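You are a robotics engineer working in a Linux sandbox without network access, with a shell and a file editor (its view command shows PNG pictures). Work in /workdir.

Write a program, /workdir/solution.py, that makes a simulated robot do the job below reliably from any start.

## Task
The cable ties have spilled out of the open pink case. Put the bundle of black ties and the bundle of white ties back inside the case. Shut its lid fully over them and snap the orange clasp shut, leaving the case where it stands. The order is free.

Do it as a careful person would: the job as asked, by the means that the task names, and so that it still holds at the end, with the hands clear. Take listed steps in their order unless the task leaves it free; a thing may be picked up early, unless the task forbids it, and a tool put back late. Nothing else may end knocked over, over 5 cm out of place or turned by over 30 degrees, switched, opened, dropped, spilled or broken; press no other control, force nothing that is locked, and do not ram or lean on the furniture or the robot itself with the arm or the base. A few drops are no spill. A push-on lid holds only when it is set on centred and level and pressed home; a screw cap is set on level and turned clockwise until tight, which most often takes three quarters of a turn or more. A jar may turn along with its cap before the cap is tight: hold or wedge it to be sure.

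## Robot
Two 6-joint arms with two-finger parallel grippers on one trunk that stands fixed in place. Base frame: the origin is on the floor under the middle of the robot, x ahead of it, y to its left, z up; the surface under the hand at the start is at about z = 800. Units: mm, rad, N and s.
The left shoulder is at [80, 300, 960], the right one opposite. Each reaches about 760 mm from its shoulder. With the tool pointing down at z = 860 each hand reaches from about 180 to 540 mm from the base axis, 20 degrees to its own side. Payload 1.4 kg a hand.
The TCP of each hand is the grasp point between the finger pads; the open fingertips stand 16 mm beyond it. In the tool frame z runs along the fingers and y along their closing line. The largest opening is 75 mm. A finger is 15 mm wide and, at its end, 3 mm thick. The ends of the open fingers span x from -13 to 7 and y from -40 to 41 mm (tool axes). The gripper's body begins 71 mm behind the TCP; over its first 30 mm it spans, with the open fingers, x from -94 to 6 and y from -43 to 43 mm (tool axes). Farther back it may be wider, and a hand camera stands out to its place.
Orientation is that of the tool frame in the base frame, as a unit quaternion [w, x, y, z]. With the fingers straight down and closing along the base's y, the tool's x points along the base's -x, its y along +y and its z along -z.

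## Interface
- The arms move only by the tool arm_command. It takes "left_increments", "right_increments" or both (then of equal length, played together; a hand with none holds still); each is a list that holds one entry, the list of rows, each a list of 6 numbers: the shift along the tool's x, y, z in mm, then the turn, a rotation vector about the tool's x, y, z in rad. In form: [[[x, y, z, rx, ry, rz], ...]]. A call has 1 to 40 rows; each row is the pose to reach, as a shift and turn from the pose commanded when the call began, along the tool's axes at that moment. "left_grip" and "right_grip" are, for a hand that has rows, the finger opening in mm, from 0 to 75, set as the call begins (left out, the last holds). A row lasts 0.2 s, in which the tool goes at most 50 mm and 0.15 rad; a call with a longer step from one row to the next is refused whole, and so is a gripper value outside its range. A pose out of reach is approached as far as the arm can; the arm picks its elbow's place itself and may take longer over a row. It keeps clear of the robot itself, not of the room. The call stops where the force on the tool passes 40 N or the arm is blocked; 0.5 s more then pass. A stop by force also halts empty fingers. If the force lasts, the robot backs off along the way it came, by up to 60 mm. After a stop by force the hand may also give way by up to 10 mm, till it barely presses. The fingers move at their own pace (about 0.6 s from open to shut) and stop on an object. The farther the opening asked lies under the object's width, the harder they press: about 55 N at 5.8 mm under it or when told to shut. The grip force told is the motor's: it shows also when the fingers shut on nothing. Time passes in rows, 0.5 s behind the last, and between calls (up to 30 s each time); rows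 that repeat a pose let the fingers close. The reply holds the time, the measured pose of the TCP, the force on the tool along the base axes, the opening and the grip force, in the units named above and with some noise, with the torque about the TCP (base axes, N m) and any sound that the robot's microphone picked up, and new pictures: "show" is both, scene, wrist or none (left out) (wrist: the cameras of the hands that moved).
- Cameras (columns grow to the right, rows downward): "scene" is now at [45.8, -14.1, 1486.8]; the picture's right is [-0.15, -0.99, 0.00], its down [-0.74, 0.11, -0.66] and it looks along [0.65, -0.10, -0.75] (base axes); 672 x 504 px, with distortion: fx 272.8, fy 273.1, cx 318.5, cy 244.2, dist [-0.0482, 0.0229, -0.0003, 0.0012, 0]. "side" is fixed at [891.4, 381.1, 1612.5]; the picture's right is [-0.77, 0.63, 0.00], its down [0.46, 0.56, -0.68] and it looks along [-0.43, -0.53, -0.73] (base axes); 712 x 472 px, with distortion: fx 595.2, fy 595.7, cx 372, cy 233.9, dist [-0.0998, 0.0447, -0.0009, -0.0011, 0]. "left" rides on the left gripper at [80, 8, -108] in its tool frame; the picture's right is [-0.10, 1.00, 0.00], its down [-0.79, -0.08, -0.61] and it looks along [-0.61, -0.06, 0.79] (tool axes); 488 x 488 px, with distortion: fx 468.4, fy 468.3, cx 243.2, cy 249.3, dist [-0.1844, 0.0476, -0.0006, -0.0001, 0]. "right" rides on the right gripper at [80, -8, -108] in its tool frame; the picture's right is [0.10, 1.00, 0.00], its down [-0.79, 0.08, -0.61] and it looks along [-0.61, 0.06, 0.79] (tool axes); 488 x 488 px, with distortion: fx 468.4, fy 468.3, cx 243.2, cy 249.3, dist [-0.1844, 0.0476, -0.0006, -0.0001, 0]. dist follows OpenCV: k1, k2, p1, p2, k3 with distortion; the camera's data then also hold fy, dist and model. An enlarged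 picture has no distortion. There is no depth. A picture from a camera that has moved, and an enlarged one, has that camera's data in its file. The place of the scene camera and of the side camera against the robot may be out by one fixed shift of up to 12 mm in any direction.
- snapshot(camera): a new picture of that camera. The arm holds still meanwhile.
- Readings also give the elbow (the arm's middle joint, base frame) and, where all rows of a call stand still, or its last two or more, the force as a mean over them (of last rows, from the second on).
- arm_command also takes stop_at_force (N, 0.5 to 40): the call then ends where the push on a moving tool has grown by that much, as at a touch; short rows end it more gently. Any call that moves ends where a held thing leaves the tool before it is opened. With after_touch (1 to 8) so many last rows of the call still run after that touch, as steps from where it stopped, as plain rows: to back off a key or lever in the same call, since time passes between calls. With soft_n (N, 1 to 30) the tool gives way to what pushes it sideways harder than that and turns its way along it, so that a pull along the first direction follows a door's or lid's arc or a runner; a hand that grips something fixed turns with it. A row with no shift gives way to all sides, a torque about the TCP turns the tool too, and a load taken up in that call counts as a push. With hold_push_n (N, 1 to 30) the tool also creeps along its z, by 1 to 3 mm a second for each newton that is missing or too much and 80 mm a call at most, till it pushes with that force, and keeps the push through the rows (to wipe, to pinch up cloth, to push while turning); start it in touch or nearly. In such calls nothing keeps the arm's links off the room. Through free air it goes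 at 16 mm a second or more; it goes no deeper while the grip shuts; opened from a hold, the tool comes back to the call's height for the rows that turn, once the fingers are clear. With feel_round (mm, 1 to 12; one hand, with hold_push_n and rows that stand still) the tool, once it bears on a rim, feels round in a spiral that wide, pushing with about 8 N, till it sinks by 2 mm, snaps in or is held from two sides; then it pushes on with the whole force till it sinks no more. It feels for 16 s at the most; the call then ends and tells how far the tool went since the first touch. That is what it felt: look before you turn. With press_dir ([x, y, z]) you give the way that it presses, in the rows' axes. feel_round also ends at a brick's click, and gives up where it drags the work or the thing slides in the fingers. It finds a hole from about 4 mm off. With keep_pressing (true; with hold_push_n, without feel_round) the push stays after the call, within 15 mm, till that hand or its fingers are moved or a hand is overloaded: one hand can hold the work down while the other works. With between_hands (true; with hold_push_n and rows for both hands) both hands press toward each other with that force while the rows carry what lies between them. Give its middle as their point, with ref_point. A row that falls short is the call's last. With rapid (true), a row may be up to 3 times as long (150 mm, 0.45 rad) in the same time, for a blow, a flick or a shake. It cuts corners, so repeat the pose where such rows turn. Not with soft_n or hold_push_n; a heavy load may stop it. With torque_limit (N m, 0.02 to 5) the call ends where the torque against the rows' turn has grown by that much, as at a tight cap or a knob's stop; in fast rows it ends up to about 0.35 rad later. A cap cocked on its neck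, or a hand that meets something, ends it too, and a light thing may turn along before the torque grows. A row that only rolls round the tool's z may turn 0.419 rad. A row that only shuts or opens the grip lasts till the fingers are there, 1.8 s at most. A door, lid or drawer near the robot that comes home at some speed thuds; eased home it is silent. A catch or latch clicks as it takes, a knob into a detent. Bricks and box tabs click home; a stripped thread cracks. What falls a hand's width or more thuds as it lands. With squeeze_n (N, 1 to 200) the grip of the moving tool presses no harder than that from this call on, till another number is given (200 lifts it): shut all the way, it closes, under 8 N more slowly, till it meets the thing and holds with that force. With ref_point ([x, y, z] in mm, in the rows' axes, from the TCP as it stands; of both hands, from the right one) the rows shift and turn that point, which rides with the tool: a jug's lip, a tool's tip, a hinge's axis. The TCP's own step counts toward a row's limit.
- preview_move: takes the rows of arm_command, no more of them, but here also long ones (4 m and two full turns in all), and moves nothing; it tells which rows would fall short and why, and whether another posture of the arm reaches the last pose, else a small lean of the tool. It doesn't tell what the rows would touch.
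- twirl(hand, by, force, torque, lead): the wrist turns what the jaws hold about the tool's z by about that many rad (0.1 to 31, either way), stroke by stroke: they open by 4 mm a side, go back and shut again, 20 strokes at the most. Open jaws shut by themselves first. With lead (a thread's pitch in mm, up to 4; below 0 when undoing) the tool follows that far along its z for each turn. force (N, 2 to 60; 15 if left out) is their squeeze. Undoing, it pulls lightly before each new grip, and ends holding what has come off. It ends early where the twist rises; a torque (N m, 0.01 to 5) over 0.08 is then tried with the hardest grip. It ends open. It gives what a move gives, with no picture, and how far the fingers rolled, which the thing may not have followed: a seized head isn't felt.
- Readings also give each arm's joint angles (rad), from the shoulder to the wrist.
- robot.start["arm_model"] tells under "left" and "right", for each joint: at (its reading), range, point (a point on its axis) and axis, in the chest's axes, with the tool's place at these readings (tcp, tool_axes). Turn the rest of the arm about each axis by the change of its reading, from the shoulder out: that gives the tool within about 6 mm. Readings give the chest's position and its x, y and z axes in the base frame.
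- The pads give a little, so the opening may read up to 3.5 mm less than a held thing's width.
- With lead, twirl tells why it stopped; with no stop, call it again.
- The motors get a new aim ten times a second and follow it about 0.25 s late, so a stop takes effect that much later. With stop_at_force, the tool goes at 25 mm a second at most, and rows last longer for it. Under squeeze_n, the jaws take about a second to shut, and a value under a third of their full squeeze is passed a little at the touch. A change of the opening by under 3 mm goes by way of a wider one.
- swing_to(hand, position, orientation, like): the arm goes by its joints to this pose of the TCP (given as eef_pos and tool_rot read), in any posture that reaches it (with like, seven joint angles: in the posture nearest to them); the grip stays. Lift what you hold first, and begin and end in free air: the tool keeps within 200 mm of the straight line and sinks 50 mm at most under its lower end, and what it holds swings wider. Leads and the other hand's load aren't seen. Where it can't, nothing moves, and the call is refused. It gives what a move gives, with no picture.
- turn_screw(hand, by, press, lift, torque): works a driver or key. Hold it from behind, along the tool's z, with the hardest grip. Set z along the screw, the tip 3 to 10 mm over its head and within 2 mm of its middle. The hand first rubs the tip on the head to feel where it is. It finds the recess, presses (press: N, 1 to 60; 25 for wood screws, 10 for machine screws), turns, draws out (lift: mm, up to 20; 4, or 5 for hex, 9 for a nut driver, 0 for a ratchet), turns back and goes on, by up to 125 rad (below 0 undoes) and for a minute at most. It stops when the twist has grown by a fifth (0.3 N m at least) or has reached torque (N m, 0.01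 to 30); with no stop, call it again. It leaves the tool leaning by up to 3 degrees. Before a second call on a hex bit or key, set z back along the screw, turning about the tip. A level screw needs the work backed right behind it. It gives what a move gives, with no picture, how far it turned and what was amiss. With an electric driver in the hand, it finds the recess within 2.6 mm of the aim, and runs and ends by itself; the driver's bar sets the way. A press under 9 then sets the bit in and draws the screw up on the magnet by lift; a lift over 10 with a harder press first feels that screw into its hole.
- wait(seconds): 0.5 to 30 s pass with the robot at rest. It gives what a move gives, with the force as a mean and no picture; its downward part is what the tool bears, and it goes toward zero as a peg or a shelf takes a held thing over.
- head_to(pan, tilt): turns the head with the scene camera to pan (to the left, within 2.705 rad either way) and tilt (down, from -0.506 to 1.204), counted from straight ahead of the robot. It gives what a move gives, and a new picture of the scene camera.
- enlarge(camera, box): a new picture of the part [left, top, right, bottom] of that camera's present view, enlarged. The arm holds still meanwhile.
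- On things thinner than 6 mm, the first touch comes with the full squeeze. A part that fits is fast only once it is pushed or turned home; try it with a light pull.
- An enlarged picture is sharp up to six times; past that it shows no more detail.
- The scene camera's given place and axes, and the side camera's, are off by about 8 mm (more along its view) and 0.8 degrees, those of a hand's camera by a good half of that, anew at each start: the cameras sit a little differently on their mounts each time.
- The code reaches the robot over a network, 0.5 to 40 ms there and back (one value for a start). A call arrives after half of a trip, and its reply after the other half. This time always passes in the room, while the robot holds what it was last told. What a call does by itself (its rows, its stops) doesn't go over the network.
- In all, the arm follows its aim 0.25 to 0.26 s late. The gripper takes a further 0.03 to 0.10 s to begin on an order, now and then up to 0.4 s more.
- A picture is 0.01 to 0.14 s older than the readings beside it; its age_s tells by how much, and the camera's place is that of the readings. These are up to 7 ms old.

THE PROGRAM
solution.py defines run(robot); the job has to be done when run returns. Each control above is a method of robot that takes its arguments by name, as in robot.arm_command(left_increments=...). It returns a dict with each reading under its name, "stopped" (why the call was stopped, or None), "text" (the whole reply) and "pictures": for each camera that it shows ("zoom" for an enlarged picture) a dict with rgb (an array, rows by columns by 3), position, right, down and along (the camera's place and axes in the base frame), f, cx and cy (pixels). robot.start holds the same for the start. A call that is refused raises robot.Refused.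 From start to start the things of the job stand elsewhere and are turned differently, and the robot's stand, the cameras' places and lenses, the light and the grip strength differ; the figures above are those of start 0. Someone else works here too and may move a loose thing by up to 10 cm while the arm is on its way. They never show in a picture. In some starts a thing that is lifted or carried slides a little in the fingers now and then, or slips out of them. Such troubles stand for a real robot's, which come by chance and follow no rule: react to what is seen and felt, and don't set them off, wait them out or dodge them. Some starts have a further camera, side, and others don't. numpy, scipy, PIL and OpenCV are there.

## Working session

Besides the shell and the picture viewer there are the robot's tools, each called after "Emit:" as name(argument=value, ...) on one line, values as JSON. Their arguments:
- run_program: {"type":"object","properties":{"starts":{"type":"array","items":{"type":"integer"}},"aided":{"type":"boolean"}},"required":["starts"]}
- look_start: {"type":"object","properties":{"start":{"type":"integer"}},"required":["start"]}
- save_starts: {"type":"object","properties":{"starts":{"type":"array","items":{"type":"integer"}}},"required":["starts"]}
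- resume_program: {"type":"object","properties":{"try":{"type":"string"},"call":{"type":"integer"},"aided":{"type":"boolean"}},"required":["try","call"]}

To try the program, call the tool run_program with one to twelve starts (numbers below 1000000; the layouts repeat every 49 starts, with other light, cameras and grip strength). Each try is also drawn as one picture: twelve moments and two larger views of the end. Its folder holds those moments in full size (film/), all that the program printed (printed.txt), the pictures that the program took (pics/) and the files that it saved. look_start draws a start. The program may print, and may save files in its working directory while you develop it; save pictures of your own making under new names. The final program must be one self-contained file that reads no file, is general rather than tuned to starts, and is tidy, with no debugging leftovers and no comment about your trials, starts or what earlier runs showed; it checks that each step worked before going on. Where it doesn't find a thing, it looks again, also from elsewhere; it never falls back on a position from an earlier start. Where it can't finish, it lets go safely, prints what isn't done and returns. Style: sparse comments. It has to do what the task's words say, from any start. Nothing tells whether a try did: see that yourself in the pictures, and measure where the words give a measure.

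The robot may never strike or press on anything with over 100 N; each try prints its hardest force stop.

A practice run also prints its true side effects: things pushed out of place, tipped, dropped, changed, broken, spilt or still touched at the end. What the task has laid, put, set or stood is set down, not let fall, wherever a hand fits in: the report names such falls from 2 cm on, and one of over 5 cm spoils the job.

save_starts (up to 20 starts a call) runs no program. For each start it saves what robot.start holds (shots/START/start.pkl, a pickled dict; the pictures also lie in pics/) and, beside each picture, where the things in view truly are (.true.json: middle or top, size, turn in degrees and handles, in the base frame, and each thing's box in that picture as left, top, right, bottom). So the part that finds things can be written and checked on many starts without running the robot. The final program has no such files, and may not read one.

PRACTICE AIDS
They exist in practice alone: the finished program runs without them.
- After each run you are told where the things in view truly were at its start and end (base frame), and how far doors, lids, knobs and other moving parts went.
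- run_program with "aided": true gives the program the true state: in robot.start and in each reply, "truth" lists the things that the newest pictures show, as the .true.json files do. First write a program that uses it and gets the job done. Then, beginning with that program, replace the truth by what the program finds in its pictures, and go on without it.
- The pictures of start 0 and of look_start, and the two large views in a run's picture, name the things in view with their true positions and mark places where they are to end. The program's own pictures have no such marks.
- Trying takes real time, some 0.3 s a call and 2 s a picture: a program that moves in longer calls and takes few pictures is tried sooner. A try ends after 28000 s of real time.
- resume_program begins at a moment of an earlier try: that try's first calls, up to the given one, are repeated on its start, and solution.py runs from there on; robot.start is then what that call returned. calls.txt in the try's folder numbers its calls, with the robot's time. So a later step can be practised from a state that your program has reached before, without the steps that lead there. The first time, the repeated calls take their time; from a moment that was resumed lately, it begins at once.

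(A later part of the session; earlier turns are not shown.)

```bash
cd /workdir; cat task.py
```

```text
import copy
import numpy as np
from plan import *
from arm import *

COLOURS = ('black', 'white')
PARKED = np.array([-0.6, -0.3, 1.7, 1.3, np.pi / 2, 0])
CUBE = block((-1, 1), (-1, 1), (-1, 1))


class Stuck(Exception):
    pass


def bundle_solid(b):
    return b.p + block((-75, 75), (-16, 16), (-6, 6)) @ b.R.T


class Job:
    def __init__(self, robot):
        self.robot = robot
        self.arms = [Arm(robot, 'right'), Arm(robot, 'left')]
        self.world, self.sight = World(None, None), None
        self.refuted, self.picked = [np.zeros(3)], []

    def travel(self, arm, p, R, grip=None):
        for other in self.arms:
            if other is not arm and self.world.other is None:
                self.park(other)
        q, room = arm.model.inverse(p, R)
        arm.trim = np.zeros(6)
        return room > -0.1 and arm.follow(plan_way(self.world, arm, q, max(arm.gap, grip or 0)), grip=grip)

    def approach(self, arm, above, p, R, grip=None, check=None):
        """Comes to p by way of a pose in free air, and stops once on the way to take out the arm's miss."""
        if not self.travel(arm, above, R, grip) or check and not check(arm):
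            return False
        for spot, pace, tries in ((p + 12 * unit(above - p), 12, 3), (p, 4, 1)):
            if not arm.line(spot, R, pace=pace) or not arm.settle(tries):
                return False
        return True

    def park(self, arm):
        if np.abs(arm.aim - PARKED).max() > 0.01:
            arm.follow(plan_way(self.world, arm, PARKED, arm.gap) if self.world.room else [PARKED])

    def cheapest(self, plan, *args):
        """The arm whose plan costs least; one that has not been used yet has to be clearly better."""
        best = None
        for arm in sorted(self.arms, key=lambda a: -a.looks):
            if best is None or best[2] > 9:
                x, cost = plan(self.world, arm, *args)
                if best is None or cost + 4 < best[2]:
                    best = arm, x, cost
        log(plan.__name__, best[0].side, best[1] if plan is not plan_look else '', round(best[2], 1))
        return best

    def choose(self, plan, *args):
        """Like cheapest, but planned with an arm that has been calibrated."""
        while (best := self.cheapest(plan, *args))[0].looks < 2:
            self.calibrate(best[0])
        return best

    def survey(self):
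        """With both arms out of the way, finds the case, the bundles and the obstacles in the head camera."""
        for arm in self.arms:
            self.park(arm)
        for pan in (-0.05, 0.3, -0.4):
            wide = View(self.robot.head_to(pan=pan, tilt=0.95)['pictures']['scene'])
            corners = wide.pixels(block((230, 860), (-340, 330), (TABLE,)) @ turn(2, pan + 0.05).T)
            box = np.r_[np.maximum(corners.min(0), 0), np.minimum(corners.max(0), wide.size - 1)].astype(int)
            raw = View(self.robot.enlarge(camera='scene', box=box.tolist())['pictures']['zoom'])
            known = self.sight is not None and pan == -0.05
            fit = self.find_case(raw.moved(*self.sight) if known else raw, (0, 0) if known else (0.012, 9))
            if fit:
                break
        else:
            raise Stuck('the case was not found')
        sight = fit.view.R @ raw.R.T, fit.view.p - raw.p
        self.sight = self.sight or sight
        world, view, wide = self.world, fit.view, wide.moved(*sight)
        world.case = fit.case

        def allowed(spots):
            unchecked = np.linalg.norm(spots[..., None, :] - self.refuted, axis=-1).min(-1) > 40
            return (spots[..., 0] > 230) & unchecked & ~fit.case.covers(spots)

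        for colour in COLOURS:
            b = find_bundle(view, fit.case, colour, np.array([540.0, 0.0]), 330, allowed)
            log('survey', colour, b.p, round(b.score, 2))
            world.bundles.pop(colour, None)
            if b.score > (0.65 if colour in world.packed else 0.55):
                world.note(colour, b)
        wide.hide(world.case.pink() + world.case.orange() + [bundle_solid(b) for b in world.bundles.values()], 7)
        world.room = Room(wide)

    def find_case(self, view, camera):
        last = self.world.case
        if last:
            fit = Fit(view, last, camera, (20, 0.1, 0.15, 0.3), (15, 5, 1.2))
            if fit.good and fit.share > 0.75:
                return fit
        lids = [Case.LID_OPEN] + ([0.0, 0.9] if last else [])
        fits = [Fit(view, guess, camera, (30, 0.3, 0.2, 0.3), (15, 5, 1.2)) for guess in guess_cases(view, lids)[:3]]
        return max((f for f in fits if f.good), key=lambda f: f.length * f.share, default=None)

    def picture(self, arm):
        """The hand camera's view as read, and as the arm's model places it with the hand's own parts left out."""
        arm.rest()
        raw = View(self.robot.snapshot(camera=arm.side)['pictures'][arm.side])
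        if arm.looks < 2:
            arm.learn_mount(raw)
        view = arm.placed(raw, arm.errors)
        balls, radii = arm_balls(arm, arm.q, arm.gap, arm.held)
        solids = np.split((balls[:FINGERS, None] + CUBE * radii[:FINGERS, None, None] * 0.6).reshape(-1, 3), 2)
        if arm.held is not None:
            solids.append((balls[-len(arm.held):, None] + 8 * CUBE).reshape(-1, 3))
        view.hide(solids, 5)
        raw.hidden = view.hidden
        return raw, view

    def look_at_case(self, arm, points, hint=None, distance=270, slack=8):
        """Finds the case anew with the hand's camera, which also calibrates that arm. Gives the fit, or None."""
        pose, _ = plan_look(self.world, arm, self.world.case.world(points), hint, distance, 0 if arm.looks else 25)
        if not self.travel(arm, *pose, grip=OPEN if arm.held is None else None):
            return None
        raw, view = self.picture(arm)
        fit = Fit(view, self.world.case, (0.06, 15), (0, 0, 0.1, 0.3))
        case = arm.learn_case(raw, fit, slack) if fit.good else None
        log('look case', fit.length, round(fit.share, 2), case and (case.p - self.world.case.p).round(1), np.degrees([fit.case.lid, fit.case.clasp]).round(1), 'gaze', view.R[2, 2].round(2))
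        if case is None:
            return None
        self.world.case, fit.view = case, arm.placed(raw, arm.errors)
        return fit

    def case_in_place(self, arm):
        view = self.picture(arm)[1]
        inside = view.covered(self.world.case.pink())
        wrong = (view.blue & inside | view.pink & ~inside)[~view.hidden].sum()
        log('in place', (wrong / (view.blue | view.pink)[~view.hidden].sum()).round(3))
        return wrong < 0.15 * (view.blue | view.pink)[~view.hidden].sum()

    def calibrate(self, arm):
        for roll in (0, 0.9, -0.9, 0.4):
            if arm.looks < 2:
                hint = aimed(arm, self.world.case.p, 0.4, 0, roll)
                if not self.look_at_case(arm, block((-70, 70), (-30, 30), (45,)), hint, 310, 1.5):
                    self.survey()
        if arm.looks < 2:
            raise Stuck('the hand camera does not find the case')

    def look_for(self, arm, colour, points, hint=None, distance=250):
        """A weak match may be partly hidden, and gets a second look aimed right at it."""
        for _ in range(2):
            pose, _ = plan_look(self.world, arm, points, hint, distance)
            if not self.travel(arm, *pose, grip=OPEN):
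                break
            b = find_bundle(self.picture(arm)[1], self.world.case, colour, points.mean(0), 120)
            log('look for', colour, (b.p - points.mean(0)).round(1), round(b.score, 2))
            if b.score > 0.55:
                return b
            if b.score < 0.3:
                break
            points, hint, distance = b.points(), None, 250
        return None

    def confirm(self, arm, colour, hint):
        """Looks at the bundle from near by; True if it lies about where it was thought to."""
        old = self.world.bundles[colour]
        new = self.look_for(arm, colour, old.points(), hint)
        if new is None:
            self.refuted.append(self.world.bundles.pop(colour).p)
            return False
        if new.R[:, 0] @ old.R[:, 0] < 0:
            new = Bundle(new.p, new.yaw + np.pi, -new.pitch)
        self.world.note(colour, new)
        return colour in self.world.bundles and np.linalg.norm(new.p - old.p) < 25 and apart(new.R, old.R) < 0.2

    def look_inside(self):
        """Notes which bundles lie in the case, or partly in it."""
        world, points, seen = self.world, block((-65, 0, 65), (-35, 35), (12,)), []
        for _ in range(2):
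            arm = self.choose(plan_look, world.case.world(points), None, 290)[0]
            fit = self.look_at_case(arm, points, None, 290)
            if fit:
                for colour in COLOURS:
                    b = find_bundle(fit.view, world.case, colour, world.case.p, 100, world.case.covers)
                    log('inside', colour, world.case.local(b.p).round(1), round(np.degrees(wrap(2 * (b.yaw - world.case.yaw))) / 2), round(b.score, 2), SPY[0].bundle(colour))
                    if b.score > 0.3:
                        world.note(colour, b)
                        seen.append(world.case.local(b.p))
                # One bundle may hide the other.
                world.packed = {c: b for c, b in world.packed.items() if any(np.linalg.norm(b.p - p) < 35 for p in seen)}
                return
            self.survey()

    def seek(self, colour):
        world = self.world
        self.survey()
        if not world.knows(colour):
            self.look_inside()
        around = world.case.world([(0, 150, 6), (0, -130, 6), (190, 0, 6), (-170, 0, 6)])
        for spot in [*self.picked[-1:], *around, *self.refuted[1:], *block((620, 400), (0, 200, -150), (TABLE + 6,))]:
            if world.knows(colour):
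                return
            points = spot + block((-40, 40), (-40, 40), (0,))
            arm, _, cost = self.cheapest(plan_look, points, None, 320)
            if cost < 60:
                self.calibrate(arm)
                found = self.look_for(arm, colour, points, None, 320)
                if found:
                    world.note(colour, found)
        if not world.knows(colour):
            raise Stuck(f'the {colour} bundle was not found')

    def pick(self, arm, colour, x):
        """Grips the bundle and lifts it. Gives its middle and axes in the tool."""
        p, R, middle, axes = grasp(self.world.bundles.pop(colour), x)
        self.picked.append(p + R @ middle)
        above = p + 60 * backward(R)
        if self.approach(arm, above, p, R, PICK_GAP):
            # Leaning fingers rise off the table as they close, so the hand sinks with them.
            arm.line(p - (1.5 + 16 * abs(x[2])) * UP, R, pace=3, grip=DROP_GAP)
            arm.grip(0)
            log('gripped', arm.gap, (arm.pose()[0] - p).round(1))
            if 14 < arm.gap < 34:
                arm.held, arm.source = middle + BUNDLE_POINTS @ axes.T, (above, p, R)
            else:
                arm.grip(DROP_GAP)
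        if not arm.line(above, R, pace=20):
            arm.lift()
        return middle, axes

    def release(self, arm):
        p, R = arm.pose(arm.aim)
        arm.held = None
        arm.grip(max(DROP_GAP, arm.gap + 12))
        arm.follow(arm.model.inverse(np.array([p - 14 * R[:, 2], p - 14 * R[:, 2] + 50 * UP]), R)[0], pace=15)

    def put_back(self, arm):
        if arm.holds():
            self.approach(arm, *arm.source)
            self.release(arm)

    def move(self, arm, colour, x):
        x = plan_move(self.world, arm, colour, x)[0]
        self.pick(arm, colour, x)
        p, R = grasp(moved_to(x), x)[:2]
        arm.source = p + 60 * backward(R), p, R
        self.put_back(arm)

    def draw(self, arm, colour, x):
        p, R = drag(arm, self.world.bundles[colour], plan_drag(self.world, arm, colour, x)[0])[:2]
        if self.travel(arm, p[0], R, grip=0) and arm.line(p[1], R, pace=10):
            arm.settle()
            arm.follow(arm.model.inverse(p[2:], R)[0], pace=8)
        arm.line(arm.pose()[0] + 50 * backward(R))

    def bring_nearer(self, colour, now):
        """Sets or drags the bundle to a place from which it is clearly easier to carry. False if there is none."""
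        arm, x, cost = self.choose(plan_move, colour)
        R, goal, action = grasp(self.world.bundles[colour], x)[1], moved_to(x), self.move
        if cost > 12 and (pull := self.choose(plan_drag, colour))[2] < cost:
            arm, x, cost = pull
            _, R, middles, yaws, _ = drag(arm, self.world.bundles[colour], x)
            goal, action = Bundle(middles[-1], yaws[-1]), self.draw
        after = copy.copy(self.world)
        after.bundles = {**after.bundles, colour: goal}
        later = min(plan_carry(after, a, colour)[1] for a in self.arms)
        log('after', action.__name__, goal.p, later)
        if cost > 60 or later > 0.7 * now - 4:
            return False
        if self.confirm(arm, colour, R):
            action(arm, colour, x)
            self.survey()
        return True

    def carry(self, arm, colour, x):
        world = self.world
        middle, axes = self.pick(arm, colour, x)
        for _ in range(3):
            if arm.holds() and not self.look_at_case(arm, block((-70, 70), (-30, 30), (45,)), lay(world.case, middle, axes, x[6:])[1]):
                self.survey()
            if arm.holds():
                y, cost = search(LAYS, lambda y: lay_cost(world, arm, colour, middle, axes, y), 600, 10, x[6:])
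                log('lay', y, cost, SPY[0].in_hand(arm, colour, middle, axes))
                p, R = lay(world.case, middle, axes, y)
                if cost < 40 and self.approach(arm, p + 55 * UP, p, R, check=self.case_in_place) and arm.holds():
                    log('release', arm.gap, (arm.pose()[0] - p).round(1), SPY[0].in_hand(arm, colour, middle, axes))
                    self.release(arm)
                    return self.look_inside()
                arm.lift()
        self.put_back(arm)

    def stow(self, colour):
        world = self.world
        for _ in range(10):
            if not world.knows(colour):
                self.seek(colour)
            if colour in world.packed:
                return
            arm, x, cost = self.choose(plan_carry, colour)
            if cost > 21 and self.bring_nearer(colour, cost):
                continue
            if cost > 55:
                raise Stuck(f'the {colour} bundle is out of reach')
            if self.confirm(arm, colour, grasp(world.bundles[colour], x)[1]):
                x, exact = plan_carry(world, arm, colour, x)
                log('exact', x, round(exact, 1))
                if exact < max(cost, 19) + 3:
                    self.carry(arm, colour, x)
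        raise Stuck(f'the {colour} bundle is not in the case')

    def stow_all(self):
        for _ in range(3):
            for colour in COLOURS:
                self.stow(colour)
            self.survey()
            if len(self.world.packed) == len(COLOURS):
                return
        raise Stuck('the bundles do not stay in the case')

    def shut_lid(self):
        world = self.world
        for _ in range(4):
            arm, x, _ = self.choose(plan_lid)
            p, R, _ = lid_sweep(arm, world.case, x)
            if self.travel(arm, p[0], R[0], grip=0):
                q = arm.model.inverse(p, R)[0]
                if arm.follow(q[1:2], pace=15) and arm.follow(q[2:-1], pace=7) and arm.follow(q[-1:], pace=3):
                    arm.line(p[-1] - 4 * UP, pace=2)
                    world.case.lid = 0.0
                arm.lift()
            self.survey()
            log('lid', np.degrees(world.case.lid), SPY[0].state())
            if world.case.lid < 0.04:
                return
        raise Stuck('the lid is not shut')

    def press_on_lid(self, arm, y):
        p, R = hold(arm, self.world.case, y)
        return (self.approach(arm, p[0], p[1] + 3 * UP, R, 0)
                and any(arm.press(depth) and arm.miss()[2] < -13 for depth in (19, 7)))

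    def slide(self, goal):
        world = self.world
        for _ in range(3):
            shift = goal - world.case.p
            log('slide', shift.round(1), SPY[0].state())
            if abs(shift @ world.case.R[:, 0]) < 9:
                break
            arm, x, cost = self.choose(plan_shove, shift)
            if cost > 45:
                break
            p, R, gained, _ = shove(arm, world.case, shift, x)
            if self.approach(arm, p[0], p[1], R, 0) and arm.follow(arm.model.inverse(p[2:], R)[0], pace=5):
                world.case = world.case.changed([*gained[:2], 0, 0, 0])
            arm.line(arm.pose()[0] + 40 * backward(R))
            self.survey()

    def clasp_shut(self, arm, hint):
        """Looks at the clasp from near by, and from other sides if it is hidden."""
        case = self.world.case
        points = np.r_[block((50,), (-35, 35), (50,)), block((104,), (-14, 14), (52,)), [case.local(case.on_clasp(CLASP_END))]]
        for roll, distance in ((0, 220), (0.8, 280), (-0.8, 280)):
            fit = self.look_at_case(arm, points, turn(2, roll) @ hint, distance)
            log('clasp', fit and np.degrees(fit.cov[10, 10] ** 0.5).round(2), np.degrees(self.world.case.clasp), SPY[0].state())
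            if fit and fit.cov[10, 10] < 0.1 ** 2:
                return fit.case.clasp < 0.06
        return False

    def work_clasp(self):
        """One hand holds the case down while the other draws the clasp up."""
        world = self.world
        while True:
            cost, worker, holder, y = plan_clasp(world, self.arms)
            log('share', round(cost), worker.side, y)
            new = [arm for arm in (worker, holder) if arm and arm.looks < 2]
            if not new:
                break
            for arm in new:
                self.calibrate(arm)
        R = hook(worker, world.case, plan_hook(world, worker)[0])[1]
        if holder:
            if not self.press_on_lid(holder, y):
                holder.lift()
                return
            world.other = swept(holder, holder.q, 0)
        before, side, slipped = np.inf, 0, []
        for _ in range(7):
            # The last stroke starts from nearly shut, and so presses the clasp home.
            if self.clasp_shut(worker, R[0]) and before < 0.25:
                break
            if world.case.clasp > before - 0.15:
                slipped.append(side)
            if len(slipped) > 2:
                break
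            x, cost = plan_hook(world, worker, slipped)
            before, side = world.case.clasp, x[4]
            p, R, _, over = hook(worker, world.case, x)
            log('hook', x, round(cost), over)
            if self.approach(worker, p[0], p[1], R[0], 0) and worker.follow(worker.model.inverse(p[2:], R)[0], pace=3):
                world.case.clasp = 0.0
            worker.line(worker.pose()[0] + 40 * backward(R[0]))
        self.park(worker)
        world.other = None
        if holder:
            holder.lift()

    def shut_clasp(self):
        """Where no arm reaches round the clasp, the case is drawn nearer for it and put back afterwards."""
        world, moved = self.world, False
        home = world.case.p
        for distances in ((0, 25, 45), (0, 25, 45), (25,), (0,)):
            shift = plan_shift(world, self.arms, distances)
            if shift.any():
                moved = True
                self.slide(world.case.p + shift)
            self.work_clasp()
            self.survey()
            log('clasp in survey', np.degrees(world.case.clasp), SPY[0].state())
            if world.case.clasp < 0.06:
                break
        if moved:
            self.slide(home)
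        if world.case.clasp > 0.06 or world.case.lid > 0.04:
            raise Stuck('the clasp is not shut over the lid')

    def begin(self):
        for arm in self.arms:
            arm.lift(170)
        self.survey()

    def let_go(self):
        for arm in self.arms:
            self.put_back(arm)
            if np.abs(arm.aim - PARKED).max() > 0.01:
                arm.lift()


def main(robot):
    job = Job(robot)
    steps = {'finding the things': job.begin, 'putting the bundles in': job.stow_all,
             'shutting the lid': job.shut_lid, 'shutting the clasp': job.shut_clasp}
    try:
        for name in list(steps):
            steps[name]()
            del steps[name]
    except (Stuck, robot.Refused) as reason:
        print(f'Stopped: {reason}. Not done: {", ".join(steps)}.')
        job.let_go()
```

```bash
cd /workdir; cat plan.py
```

```text
import numpy as np
from world import *

TIP = np.array([2.3, 0.0, 16.0])
LENS, GAZE = np.array([80.0, 0.0, -108.0]), unit([-0.61, 0, 0.79])
FINGER_EDGES = np.array([[(x, 2.7 * s, 16), (root, 6.5 * s, -5)] for x, root in ((-3, -21.9), (7.7, 7.7)) for s in (-1, 1)])
BUNDLE_POINTS = block((-66, -33, 0, 33, 66), (-9, 9), (0,))
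OPEN, PICK_GAP, DROP_GAP = 75, 46, 36
CLASP_END = (108.1, 0, 47.3)
MIDWAY = np.array([430.0, 0.0, TABLE + 6])
LEVERS = np.array([450, 450, 350, 200, 150, 100])


def apply(R, v):
    return (R @ np.asarray(v, float)[..., None])[..., 0]


def flipped(R):
    return np.swapaxes(R, -1, -2)


def along(p, way, distances):
    return p[..., None, :] + np.array(distances)[:, None] * way[..., None, :]


def backward(R):
    return unit(UP - R[..., 2])


def aimed(arm, p, tilt, swing, roll):
    """Tool axes tilted away from the arm's shoulder, swung to the side and rolled."""
    d = p - arm.model.base
    return turn(2, np.arctan2(d[..., 1], d[..., 0])) @ turn(1, -tilt) @ turn(0, swing) @ DOWN_TOOL @ turn(2, roll)


def apart(R, other):
    return np.arccos(np.clip(((R * other).sum((-1, -2)) - 1) / 2, -1, 1))


def plan_look(world, arm, points, hint=None, distance=240, margin=0):
    """A pose from which the hand's camera has the points in open view, turned much like hint."""
    middle = points.mean(0)
    hint = aimed(arm, middle, 0.3, 0, 0) if hint is None else hint
    gap = OPEN if arm.held is None else arm.gap
    hand = hand_balls(arm.side, gap)[:-3] - [*LENS, 0]

    def pose(x):
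        R = aimed(arm, middle, *x.T[:3])
        return middle - apply(R, LENS + x[:, 3:4] * unit(GAZE + np.c_[x[:, 4:], 0 * x[:, 0]])), R

    def cost(x):
        p, R = pose(x)
        sight = points - (p + R @ LENS)[:, None]
        line = points[:, None] - np.linspace(0.06, 0.9, 16)[:, None] * sight[:, :, None]
        body, lid, _ = case_distances(world.case, line)
        blocked = np.minimum(body + 4, lid).min(-1) < 3
        if world.other is not None:
            blocked |= world.from_other(line).min(-1) < 0
        rays = unit(sight @ R)
        blocked |= (np.linalg.norm(np.cross(rays[:, :, None], hand[:, :3]), axis=-1) < hand[:, 3] + 5).any(-1) | (rays @ GAZE < 0.9)
        return (strain(world.shortfall(arm, p[:, None], R[:, None], gap) + 12 + margin) + 40 * blocked.mean(-1)
                + 4 * apart(R, hint) + np.abs(x[:, 3:] - [distance, 0, 0]) @ [0.04, 14, 14] + 30 * np.maximum((R @ GAZE)[:, 2] + 0.8, 0))

    x, c = search([(-0.4, 1.1), (-0.7, 0.7), (-1.9, 1.9), (185, 420), (-0.3, 0.25), (-0.25, 0.25)], cost, 700, 25)
    return [v[0] for v in pose(x[None])], c


def plan_way(world, arm, goal, gap):
    """Joint vectors that lead round everything to goal. Only near its ends may the way be as tight as they are."""
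    ends = np.array([arm.aim, goal])
    tight = world.crowding(arm, ends, gap)

    def excess(q):
        away = np.linalg.norm((q[..., None, :] - ends) * LEVERS, axis=-1)
        return np.maximum(world.crowding(arm, q, gap) - np.maximum((tight + 2 - 0.2 * away).max(-1), -30), 0)

    def corners(x):
        x = x.reshape(-1, 2, 5)
        vias = ends + x[..., 4:] * (ends[::-1] - ends) + np.pad(x[..., :4], ((0, 0), (0, 0), (0, 2)))
        low = np.maximum(arm.model.low + 0.1, [-9, -9, 0.3, -9, -9, -9])
        return np.insert(np.clip(vias, low, arm.model.high - 0.1), [0, 2], ends, axis=1)

    def cost(x):
        way = corners(x)
        legs = np.diff(way, axis=1)
        lengths = np.linalg.norm(legs * LEVERS, axis=-1)
        q = way[:, :3, None] + np.linspace(0.125, 1, 8)[:, None] * legs[:, :, None]
        return ((1 + (excess(q) ** 2).mean(-1) / 15) * lengths).sum(1)

    if not excess(np.linspace(arm.aim, goal, 40)).any():
        return [goal]
    spans = [(-0.4, 0.4), (-0.8, 0.2), (-0.6, 0.9), (-0.7, 0.7), (0, 0.5)]
    return corners(search(2 * spans, cost, 150, seed=2 * [0, -0.2, 0, 0, 0], batch=80)[0])[0, 1:]


GRASPS = [(-56, 56), (-1, 1), (-0.25, 0.25), (-0.45, 0.45), (-6, 6), (0, 1)]
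LAYS = [(-14, 14), (-32, 32), (0, 20), (-0.3, 0.3), (-0.15, 0.15), (-0.95, 0.95), (0, 1)]


def grasp(bundle, x):
    """Tool pose on a bundle, and the bundle's middle and axes in the tool once it is gripped."""
    offset, tilt, lean, skew, aside, flip = x.T[:6]
    A = bundle.R @ turn(2, skew)
    R = A @ turn(0, lean) @ turn(1, tilt) @ turn(2, np.pi * (flip > 0.5)) @ DOWN_TOOL
    spot, normal = bundle.p + apply(bundle.R, np.stack([offset, aside, 0 * aside], -1)), bundle.R[..., 2]
    p = spot + (np.abs(apply(flipped(R), normal)) @ [5.4, PICK_GAP / 2, 0] - 5)[..., None] * normal - R @ TIP
    return p, R, apply(flipped(R), spot - offset[..., None] * A[..., 0] - p), flipped(R) @ A


def grasp_cost(world, arm, colour, x, bundle=None):
    p, R, middle, axes = grasp(bundle or world.bundles[colour], x)
    held = middle[:, None, None] + BUNDLE_POINTS[::2, :1] * axes[:, None, None, :, 0]
    lack = world.shortfall(arm, along(p, backward(R), [0, 13, 32, 60]), R[:, None], PICK_GAP, held=held, skip=colour)
    at_end = np.maximum(np.abs(x[:, :4]) @ [1, 0, 0, 15] - 48, 0)
    return strain(lack + 3) + np.abs(x[:, :5]) @ [0.06, 3, 18, 8, 0.6] + 0.6 * at_end, middle, axes


def lay(case, middle, axes, x):
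    """Tool pose that holds a bundle just over the floor of the case."""
    ahead, across, height, yaw, pitch, roll, flip = x.T
    R = turn(2, case.yaw + yaw + np.pi * (flip > 0.5)) @ turn(1, pitch) @ turn(0, roll) @ flipped(axes)
    rise = 12.5 + height + 12 * np.abs(np.sin(roll)) + 66 * np.abs(pitch)
    return case.world(np.stack([ahead, across, rise], -1)) - apply(R, middle), R


def lay_cost(world, arm, colour, middle, axes, x):
    p, R = lay(world.case, middle, axes, x)
    held = np.broadcast_to((middle[..., None, :] + BUNDLE_POINTS @ flipped(axes))[..., None, :, :], (len(x), 1, 10, 3))
    lack = world.shortfall(arm, along(p, UP, [0, 22, 55]), R[:, None], DROP_GAP, held=held, skip=colour)
    return strain(lack) + np.abs(x[:, :6]) @ [0.15, 0, 0.4, 4, 25, 4] + 0.12 * np.abs(np.abs(x[:, 1]) - 21)


def plan_carry(world, arm, colour, seed=None):
    def cost(x):
        c, middle, axes = grasp_cost(world, arm, colour, x)
        return c + lay_cost(world, arm, colour, middle, axes, x[:, 6:])

    return search(GRASPS + LAYS, cost, 2000 if seed is None else 300, 11, seed)


def remoteness(world, middles):
    hemmed = np.maximum(70 - world.clearance(along(middles, UP, [30, 80, 130])).min(1), 0)
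    return 0.2 * hemmed + 0.1 * np.linalg.norm(middles - MIDWAY, axis=1)


def moved_to(x):
    return Bundle(MIDWAY + x[..., 6:8] @ np.eye(2, 3), x[..., 8])


def plan_move(world, arm, colour, seed=None):
    """A grasp, and a free place on the table to set the bundle down for a better one."""
    others = [b.points() for c, b in world.bundles.items() if c != colour]

    def cost(x):
        new = moved_to(x)
        points = new.p[:, None] + BUNDLE_POINTS @ flipped(new.R)
        near = np.min([world.clearance(points), *[np.linalg.norm(points - p, axis=-1) for b in others for p in b]], (0, 2))
        return (grasp_cost(world, arm, colour, x)[0] + 0.3 * grasp_cost(world, arm, colour, x, new)[0]
                + np.maximum(35 - near, 0) + 0.5 * remoteness(world, new.p))

    return search(GRASPS + [(-100, 120), (-180, 180), (-3.2, 3.2)], cost, 2000 if seed is None else 300, 15, seed)


def drag(arm, bundle, x):
    """Poses that hook the closed fingers over a bundle and draw it along. Also gives, for steps on the way, the
    bundle's middle, its yaw, and its angle to the pull."""
    offset, heading, length, tilt, swing, roll = x.T
    spot = bundle.p + offset[..., None] * bundle.R[:, 0]
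    home = (MIDWAY - bundle.p)[:2]
    heading = heading + np.arctan2(home[1], home[0])
    way = turn(2, heading)[..., 0]
    steps = length[..., None] * np.array([0, 0.33, 0.67, 1])
    # The dragged point leads and the rest swings in behind it like a trailer.
    angle = wrap(bundle.yaw + np.pi * (offset < 0) - heading)[..., None]
    angles = 2 * np.arctan(np.tan(angle / 2) * np.exp(-steps * (np.abs(offset) / (offset ** 2 + 50 ** 2))[..., None]))
    yaws = heading[..., None] + angles
    spots = spot[..., None, :] + steps[..., None] * way[..., None, :]
    middles = spots - np.abs(offset)[..., None, None] * turn(2, yaws)[..., 0]
    R = aimed(arm, bundle.p, tilt, swing, roll)
    low = 5.4 * np.abs(R[..., 2, 0]) + 2.7 * np.abs(R[..., 2, 1])
    lead = 8 + 10 * np.clip(-dot(R[..., 2], way) / -R[..., 2, 2], 0, 1.4)
    tips = spots - lead[..., None, None] * way[..., None, :] + (low - 4)[..., None, None] * UP
    start = tips[..., :1, :] - 6 * way[..., None, :]
    tips = np.concatenate([start + 50 * backward(R)[..., None, :], start, tips[..., 1:, :]], -2)
    return tips - (R @ TIP)[..., None, :], R, middles, yaws, angles


def plan_drag(world, arm, colour, seed=None):
    def cost(x):
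        p, R, middles, yaws, angles = drag(arm, world.bundles[colour], x)
        lack = world.shortfall(arm, p, R[:, None], 0, skip=colour)
        rub = world.clearance(middles[:, 1:, None] + BUNDLE_POINTS @ turn(2, -yaws[:, 1:])).min((1, 2))
        slip = np.maximum(0.75 - np.abs(np.sin(angles)), 0) @ [120, 15, 15, 15]
        return (strain(lack) + 0.8 * np.maximum(10 - rub, 0) + slip + remoteness(world, middles[:, -1])
                + np.abs(x[:, [0, 3, 4]]) @ [0.03, 4, 3])

    return search([(-55, 55), (-2.3, 2.3), (40, 190), (0, 1.05), (-0.6, 0.6), (-1.9, 1.9)], cost, 2000, 20, seed)


def bearing(frame, R, depth):
    """Sets the fingers against a face that looks along frame's x, depth below its top edge. Gives the TCP's offset
    from that edge, the way off the contact, and how far the fingers lean over the edge and so bear on it instead."""
    A = flipped(frame) @ R
    tips, roots = np.moveaxis(FINGER_EDGES @ flipped(A)[..., None, :, :], -2, 0)
    down = np.concatenate([tips - roots, A[..., None, :, 2]], -2)
    over = np.maximum(np.arctan2(down[..., 0], -down[..., 2]), 0)
    aside = 0.5 * down[..., 1] / np.maximum(np.hypot(down[..., 0], down[..., 2]), np.abs(down[..., 1]))
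    offsets = np.asarray(depth)[..., None, None] * np.stack([np.sin(over), aside, -np.cos(over)], -1)[..., :4, :] - tips
    off = turn(1, -over[..., 4])[..., 0]
    first = np.exp(dot(offsets, off[..., None, :]))
    first /= first.sum(-1, keepdims=True)
    return apply(frame, (first[..., None] * offsets).sum(-2)), apply(frame, off), dot(first, over[..., :4])


def lid_sweep(arm, case, x):
    """Poses that come down behind the lid and carry it shut with the closed fingers, and the lid's angles."""
    ahead, depth, tilt, tilt_end, swing, roll = x.T[..., None]
    share = np.r_[1, 1, np.linspace(1, 0, 10)]
    angles = case.lid * share
    R = aimed(arm, case.p, tilt_end + (tilt - tilt_end) * share, swing, roll)
    axes = case.R @ turn(0, -angles)
    offset, off, _ = bearing(axes[..., [2, 0, 1]] * [1, -1, -1], R, depth)
    p = case.world(Case.HINGE) + axes @ [0, -114.5, 8.6] + ahead[..., None] * case.R[:, 0] + offset
    p[..., :2, :] += 28 * off[..., :2, :]
    p[..., 0, :] += 45 * backward(R[..., 0, :, :])
    return p, R, angles


def plan_lid(world, arm):
    def cost(x):
        p, R, angles = lid_sweep(arm, world.case, x)
        lack = np.maximum(world.shortfall(arm, p[:, :2], R[:, :2], 0),
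                          world.shortfall(arm, p[:, 2::3], R[:, 2::3], 0, touch='lid', lid=angles[2::3, None]))
        return strain(lack) + np.abs(x - [0, 24, 0.1, 0.1, 0, 0]) @ [0, 0.2, 5, 4, 4, 1] + 0.15 * np.abs(np.abs(x[:, 0]) - 45)

    return search([(-80, 80), (10, 35), (-0.4, 1.2), (-0.4, 1.1), (-0.8, 0.8), (-1.9, 1.9)], cost, 2000, 12)


def hook(arm, case, x):
    """Poses that get the closed fingers behind the clasp, round its end or one side, and carry it shut.
    Also gives its angles on the way and the fingers' lean."""
    depth, tilt, swing, roll, side = x.T[..., None]
    side = np.round(side)
    angles = case.clasp * np.r_[1, 1, np.linspace(1, 0, 7), 0]
    frames = case.R @ turn(1, angles) @ turn(0, side * np.pi / 2)
    R = aimed(arm, case.world(Case.PIVOT), tilt, swing, roll)
    offset, off, over = bearing(frames, R, depth)
    edge = CLASP_END - np.stack([0 * side, 12.7 * side, 8 * side ** 2], -1)
    # Fingers that lean far over the clasp meet its lip before its outer edge.
    p = case.on_clasp(edge, angles) + offset + 9.3 * np.maximum(-dot(off, frames[..., 0]), 0)[..., None] * off
    p += np.outer([7, 7, *np.linspace(-3, -7, 7), 0], case.R[:, 0])
    p += (side * [-9, -9, *[4] * 7, 0])[..., None] * case.R[:, 1]
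    p[..., 0, :] += 40 * backward(R[..., 0, :, :])
    p[..., -1, :] += 8 * off[..., -1, :]
    return p, R, angles, over[..., 0]


def plan_hook(world, arm, slipped=()):
    def cost(x):
        p, R, angles, over = hook(arm, world.case, x)
        lack = np.maximum(world.shortfall(arm, p[:, :1], R, 0),
                          world.shortfall(arm, p[:, [1, 3, 5, 8]], R, 0, touch='clasp', clasp=angles[[1, 3, 5, 8], None]) - 3)
        low = TABLE + 1.5 - (p[:, 1, 2] + (R[:, 0, 2] @ FINGER_EDGES.reshape(-1, 3).T).min(-1))
        askew = np.abs(R[:, 0, :, 2] @ world.case.R[:, 1]) * np.maximum(over - 1.2, 0)
        return (strain(lack) + 3 * np.maximum(low, 0) + 8 * np.maximum(over - 0.6, 0) + 160 * np.maximum(over - 1.97, 0)
                + 25 * askew + 1.2 * np.abs(x[:, 0] - 12) + np.abs(x[:, 1:4] - [0.2, 0, 0]) @ [1, 2, 0.3]
                + 3 * (np.abs(x[:, 4]) > 0.5) + 8 * (np.round(x[:, 4:]) == np.round(slipped)).sum(1))

    return search([(3, 12), (-0.9, 1.1), (-1.1, 1.1), (-1.9, 1.9), (-1.2, 1.2)], cost, 3000, 10)


def hold(arm, case, x):
    """Poses over and on the shut lid, for the closed fingers to hold the case down."""
    ahead, across, tilt, swing, roll = x.T
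    R = aimed(arm, case.p, tilt, swing, roll)
    rise = TIP[2] * R[..., 2, 2] + TIP[0] * R[..., 2, 0] - (R[..., 2, :] @ FINGER_EDGES[:, 0].T).min(-1)
    return along(case.world(np.stack([ahead, across, 44.6 + rise], -1)) - R @ TIP, UP, [45, 0]), R


def plan_hold(world, arm):
    def cost(x):
        p, R = hold(arm, world.case, x)
        return strain(world.shortfall(arm, p, R[:, None], 0, touch='lid')) + np.abs(x - [-30, 0, 0, 0, 0]) @ [0.02, 0.08, 3, 3, 0.3]

    return search([(-78, 50), (-38, 38), (-0.5, 1.2), (-0.9, 0.9), (-1.9, 1.9)], cost, 1200)


def shove(arm, case, shift, x):
    """Poses that push the shut case by one end, in line with its middle; the shift they give, and the fingers' lean."""
    across, depth, tilt, swing, roll = x.T
    frame = case.R @ turn(2, np.pi * (shift @ case.R[:, 0] > 0))
    R = aimed(arm, case.p, tilt, swing, roll)
    offset, _, over = bearing(frame, R, depth)
    lever = 96.5 * frame[:, 0] + across[..., None] * frame[:, 1]
    gained = unit(lever) * dot(unit(lever), shift)[..., None]
    p, off = case.p + lever + 44.6 * UP + offset, 10 * frame[:, 0]
    return np.stack([p + off + 40 * backward(R), p + off, p, p + gained, p + gained + off], -2), R, gained, over


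def plan_shove(world, arm, shift):
    beyond = World(world.room, world.case.changed([*3 * shift[:2], 0, 0, 0]))

    def cost(x):
        p, R, gained, over = shove(arm, world.case, shift, x)
        lack = np.maximum(world.shortfall(arm, p[:, :3], R[:, None], 0, touch='lid body'),
                          beyond.shortfall(arm, p[:, 3:], R[:, None], 0, touch='lid body'))
        return (strain(lack) + 0.4 * np.linalg.norm(shift - gained, axis=1) + 3 * over + 40 * np.maximum(over - 0.9, 0)
                + np.abs(x[:, 1:] - [20, 0.1, 0, 0]) @ [0.6, 1, 2, 0.3])

    return search([(-42, 42), (8, 20), (-0.5, 1.1), (-0.9, 0.9), (-1.9, 1.9)], cost, 1200)


def plan_clasp(world, arms):
    """The cost of shutting the clasp, the arm that hooks it, and the one that holds the case down, with its plan."""
    options = []
    for worker, holder in (arms, arms[::-1]):
        x, cost = plan_hook(world, worker)
        p, R, _, over = hook(worker, world.case, x)
        options.append((cost + 25 + 60 * max(over - 0.8, 0), worker, None, None))
        if cost < min(o[0] for o in options):
            y, more = plan_hold(world.beside(worker, p[[0, 1, -2]], R), holder)
            options.append((cost + more, worker, holder, y))
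            if more > 12:
                y, more = plan_hold(world, holder)
                cost = plan_hook(world.beside(holder, *hold(holder, world.case, y)), worker)[1]
                options.append((cost + more, worker, holder, y))
    return min(options, key=lambda o: o[0])


def plan_shift(world, arms, distances):
    """The least pull on the case, beside its clasp, that brings the clasp well within reach."""
    home, best = world.case, (np.inf, np.zeros(3))
    for distance in distances:
        toll = 0.3 * distance + 10 * (distance > 0)
        for across in (-36, 36)[:1 + (distance > 0)]:
            shift = distance * home.R @ unit([-96.5, across, 0])
            moved = World(world.room, home.changed([*shift[:2], 0, 0, 0]))
            rim = [world.room.distance(c.world(block((-95, 0, 95), (-55, 55), (8,)))).min() for c in (moved.case, home)]
            if toll + 18 < best[0] and rim[0] > min(rim[1], 12) - 1:
                pull = min(plan_shove(world, arm, shift)[1] for arm in arms) if distance else 0
                best = min(best, (toll + 0.5 * pull + plan_clasp(moved, arms)[0], shift), key=lambda o: o[0])
    return best[1]
```

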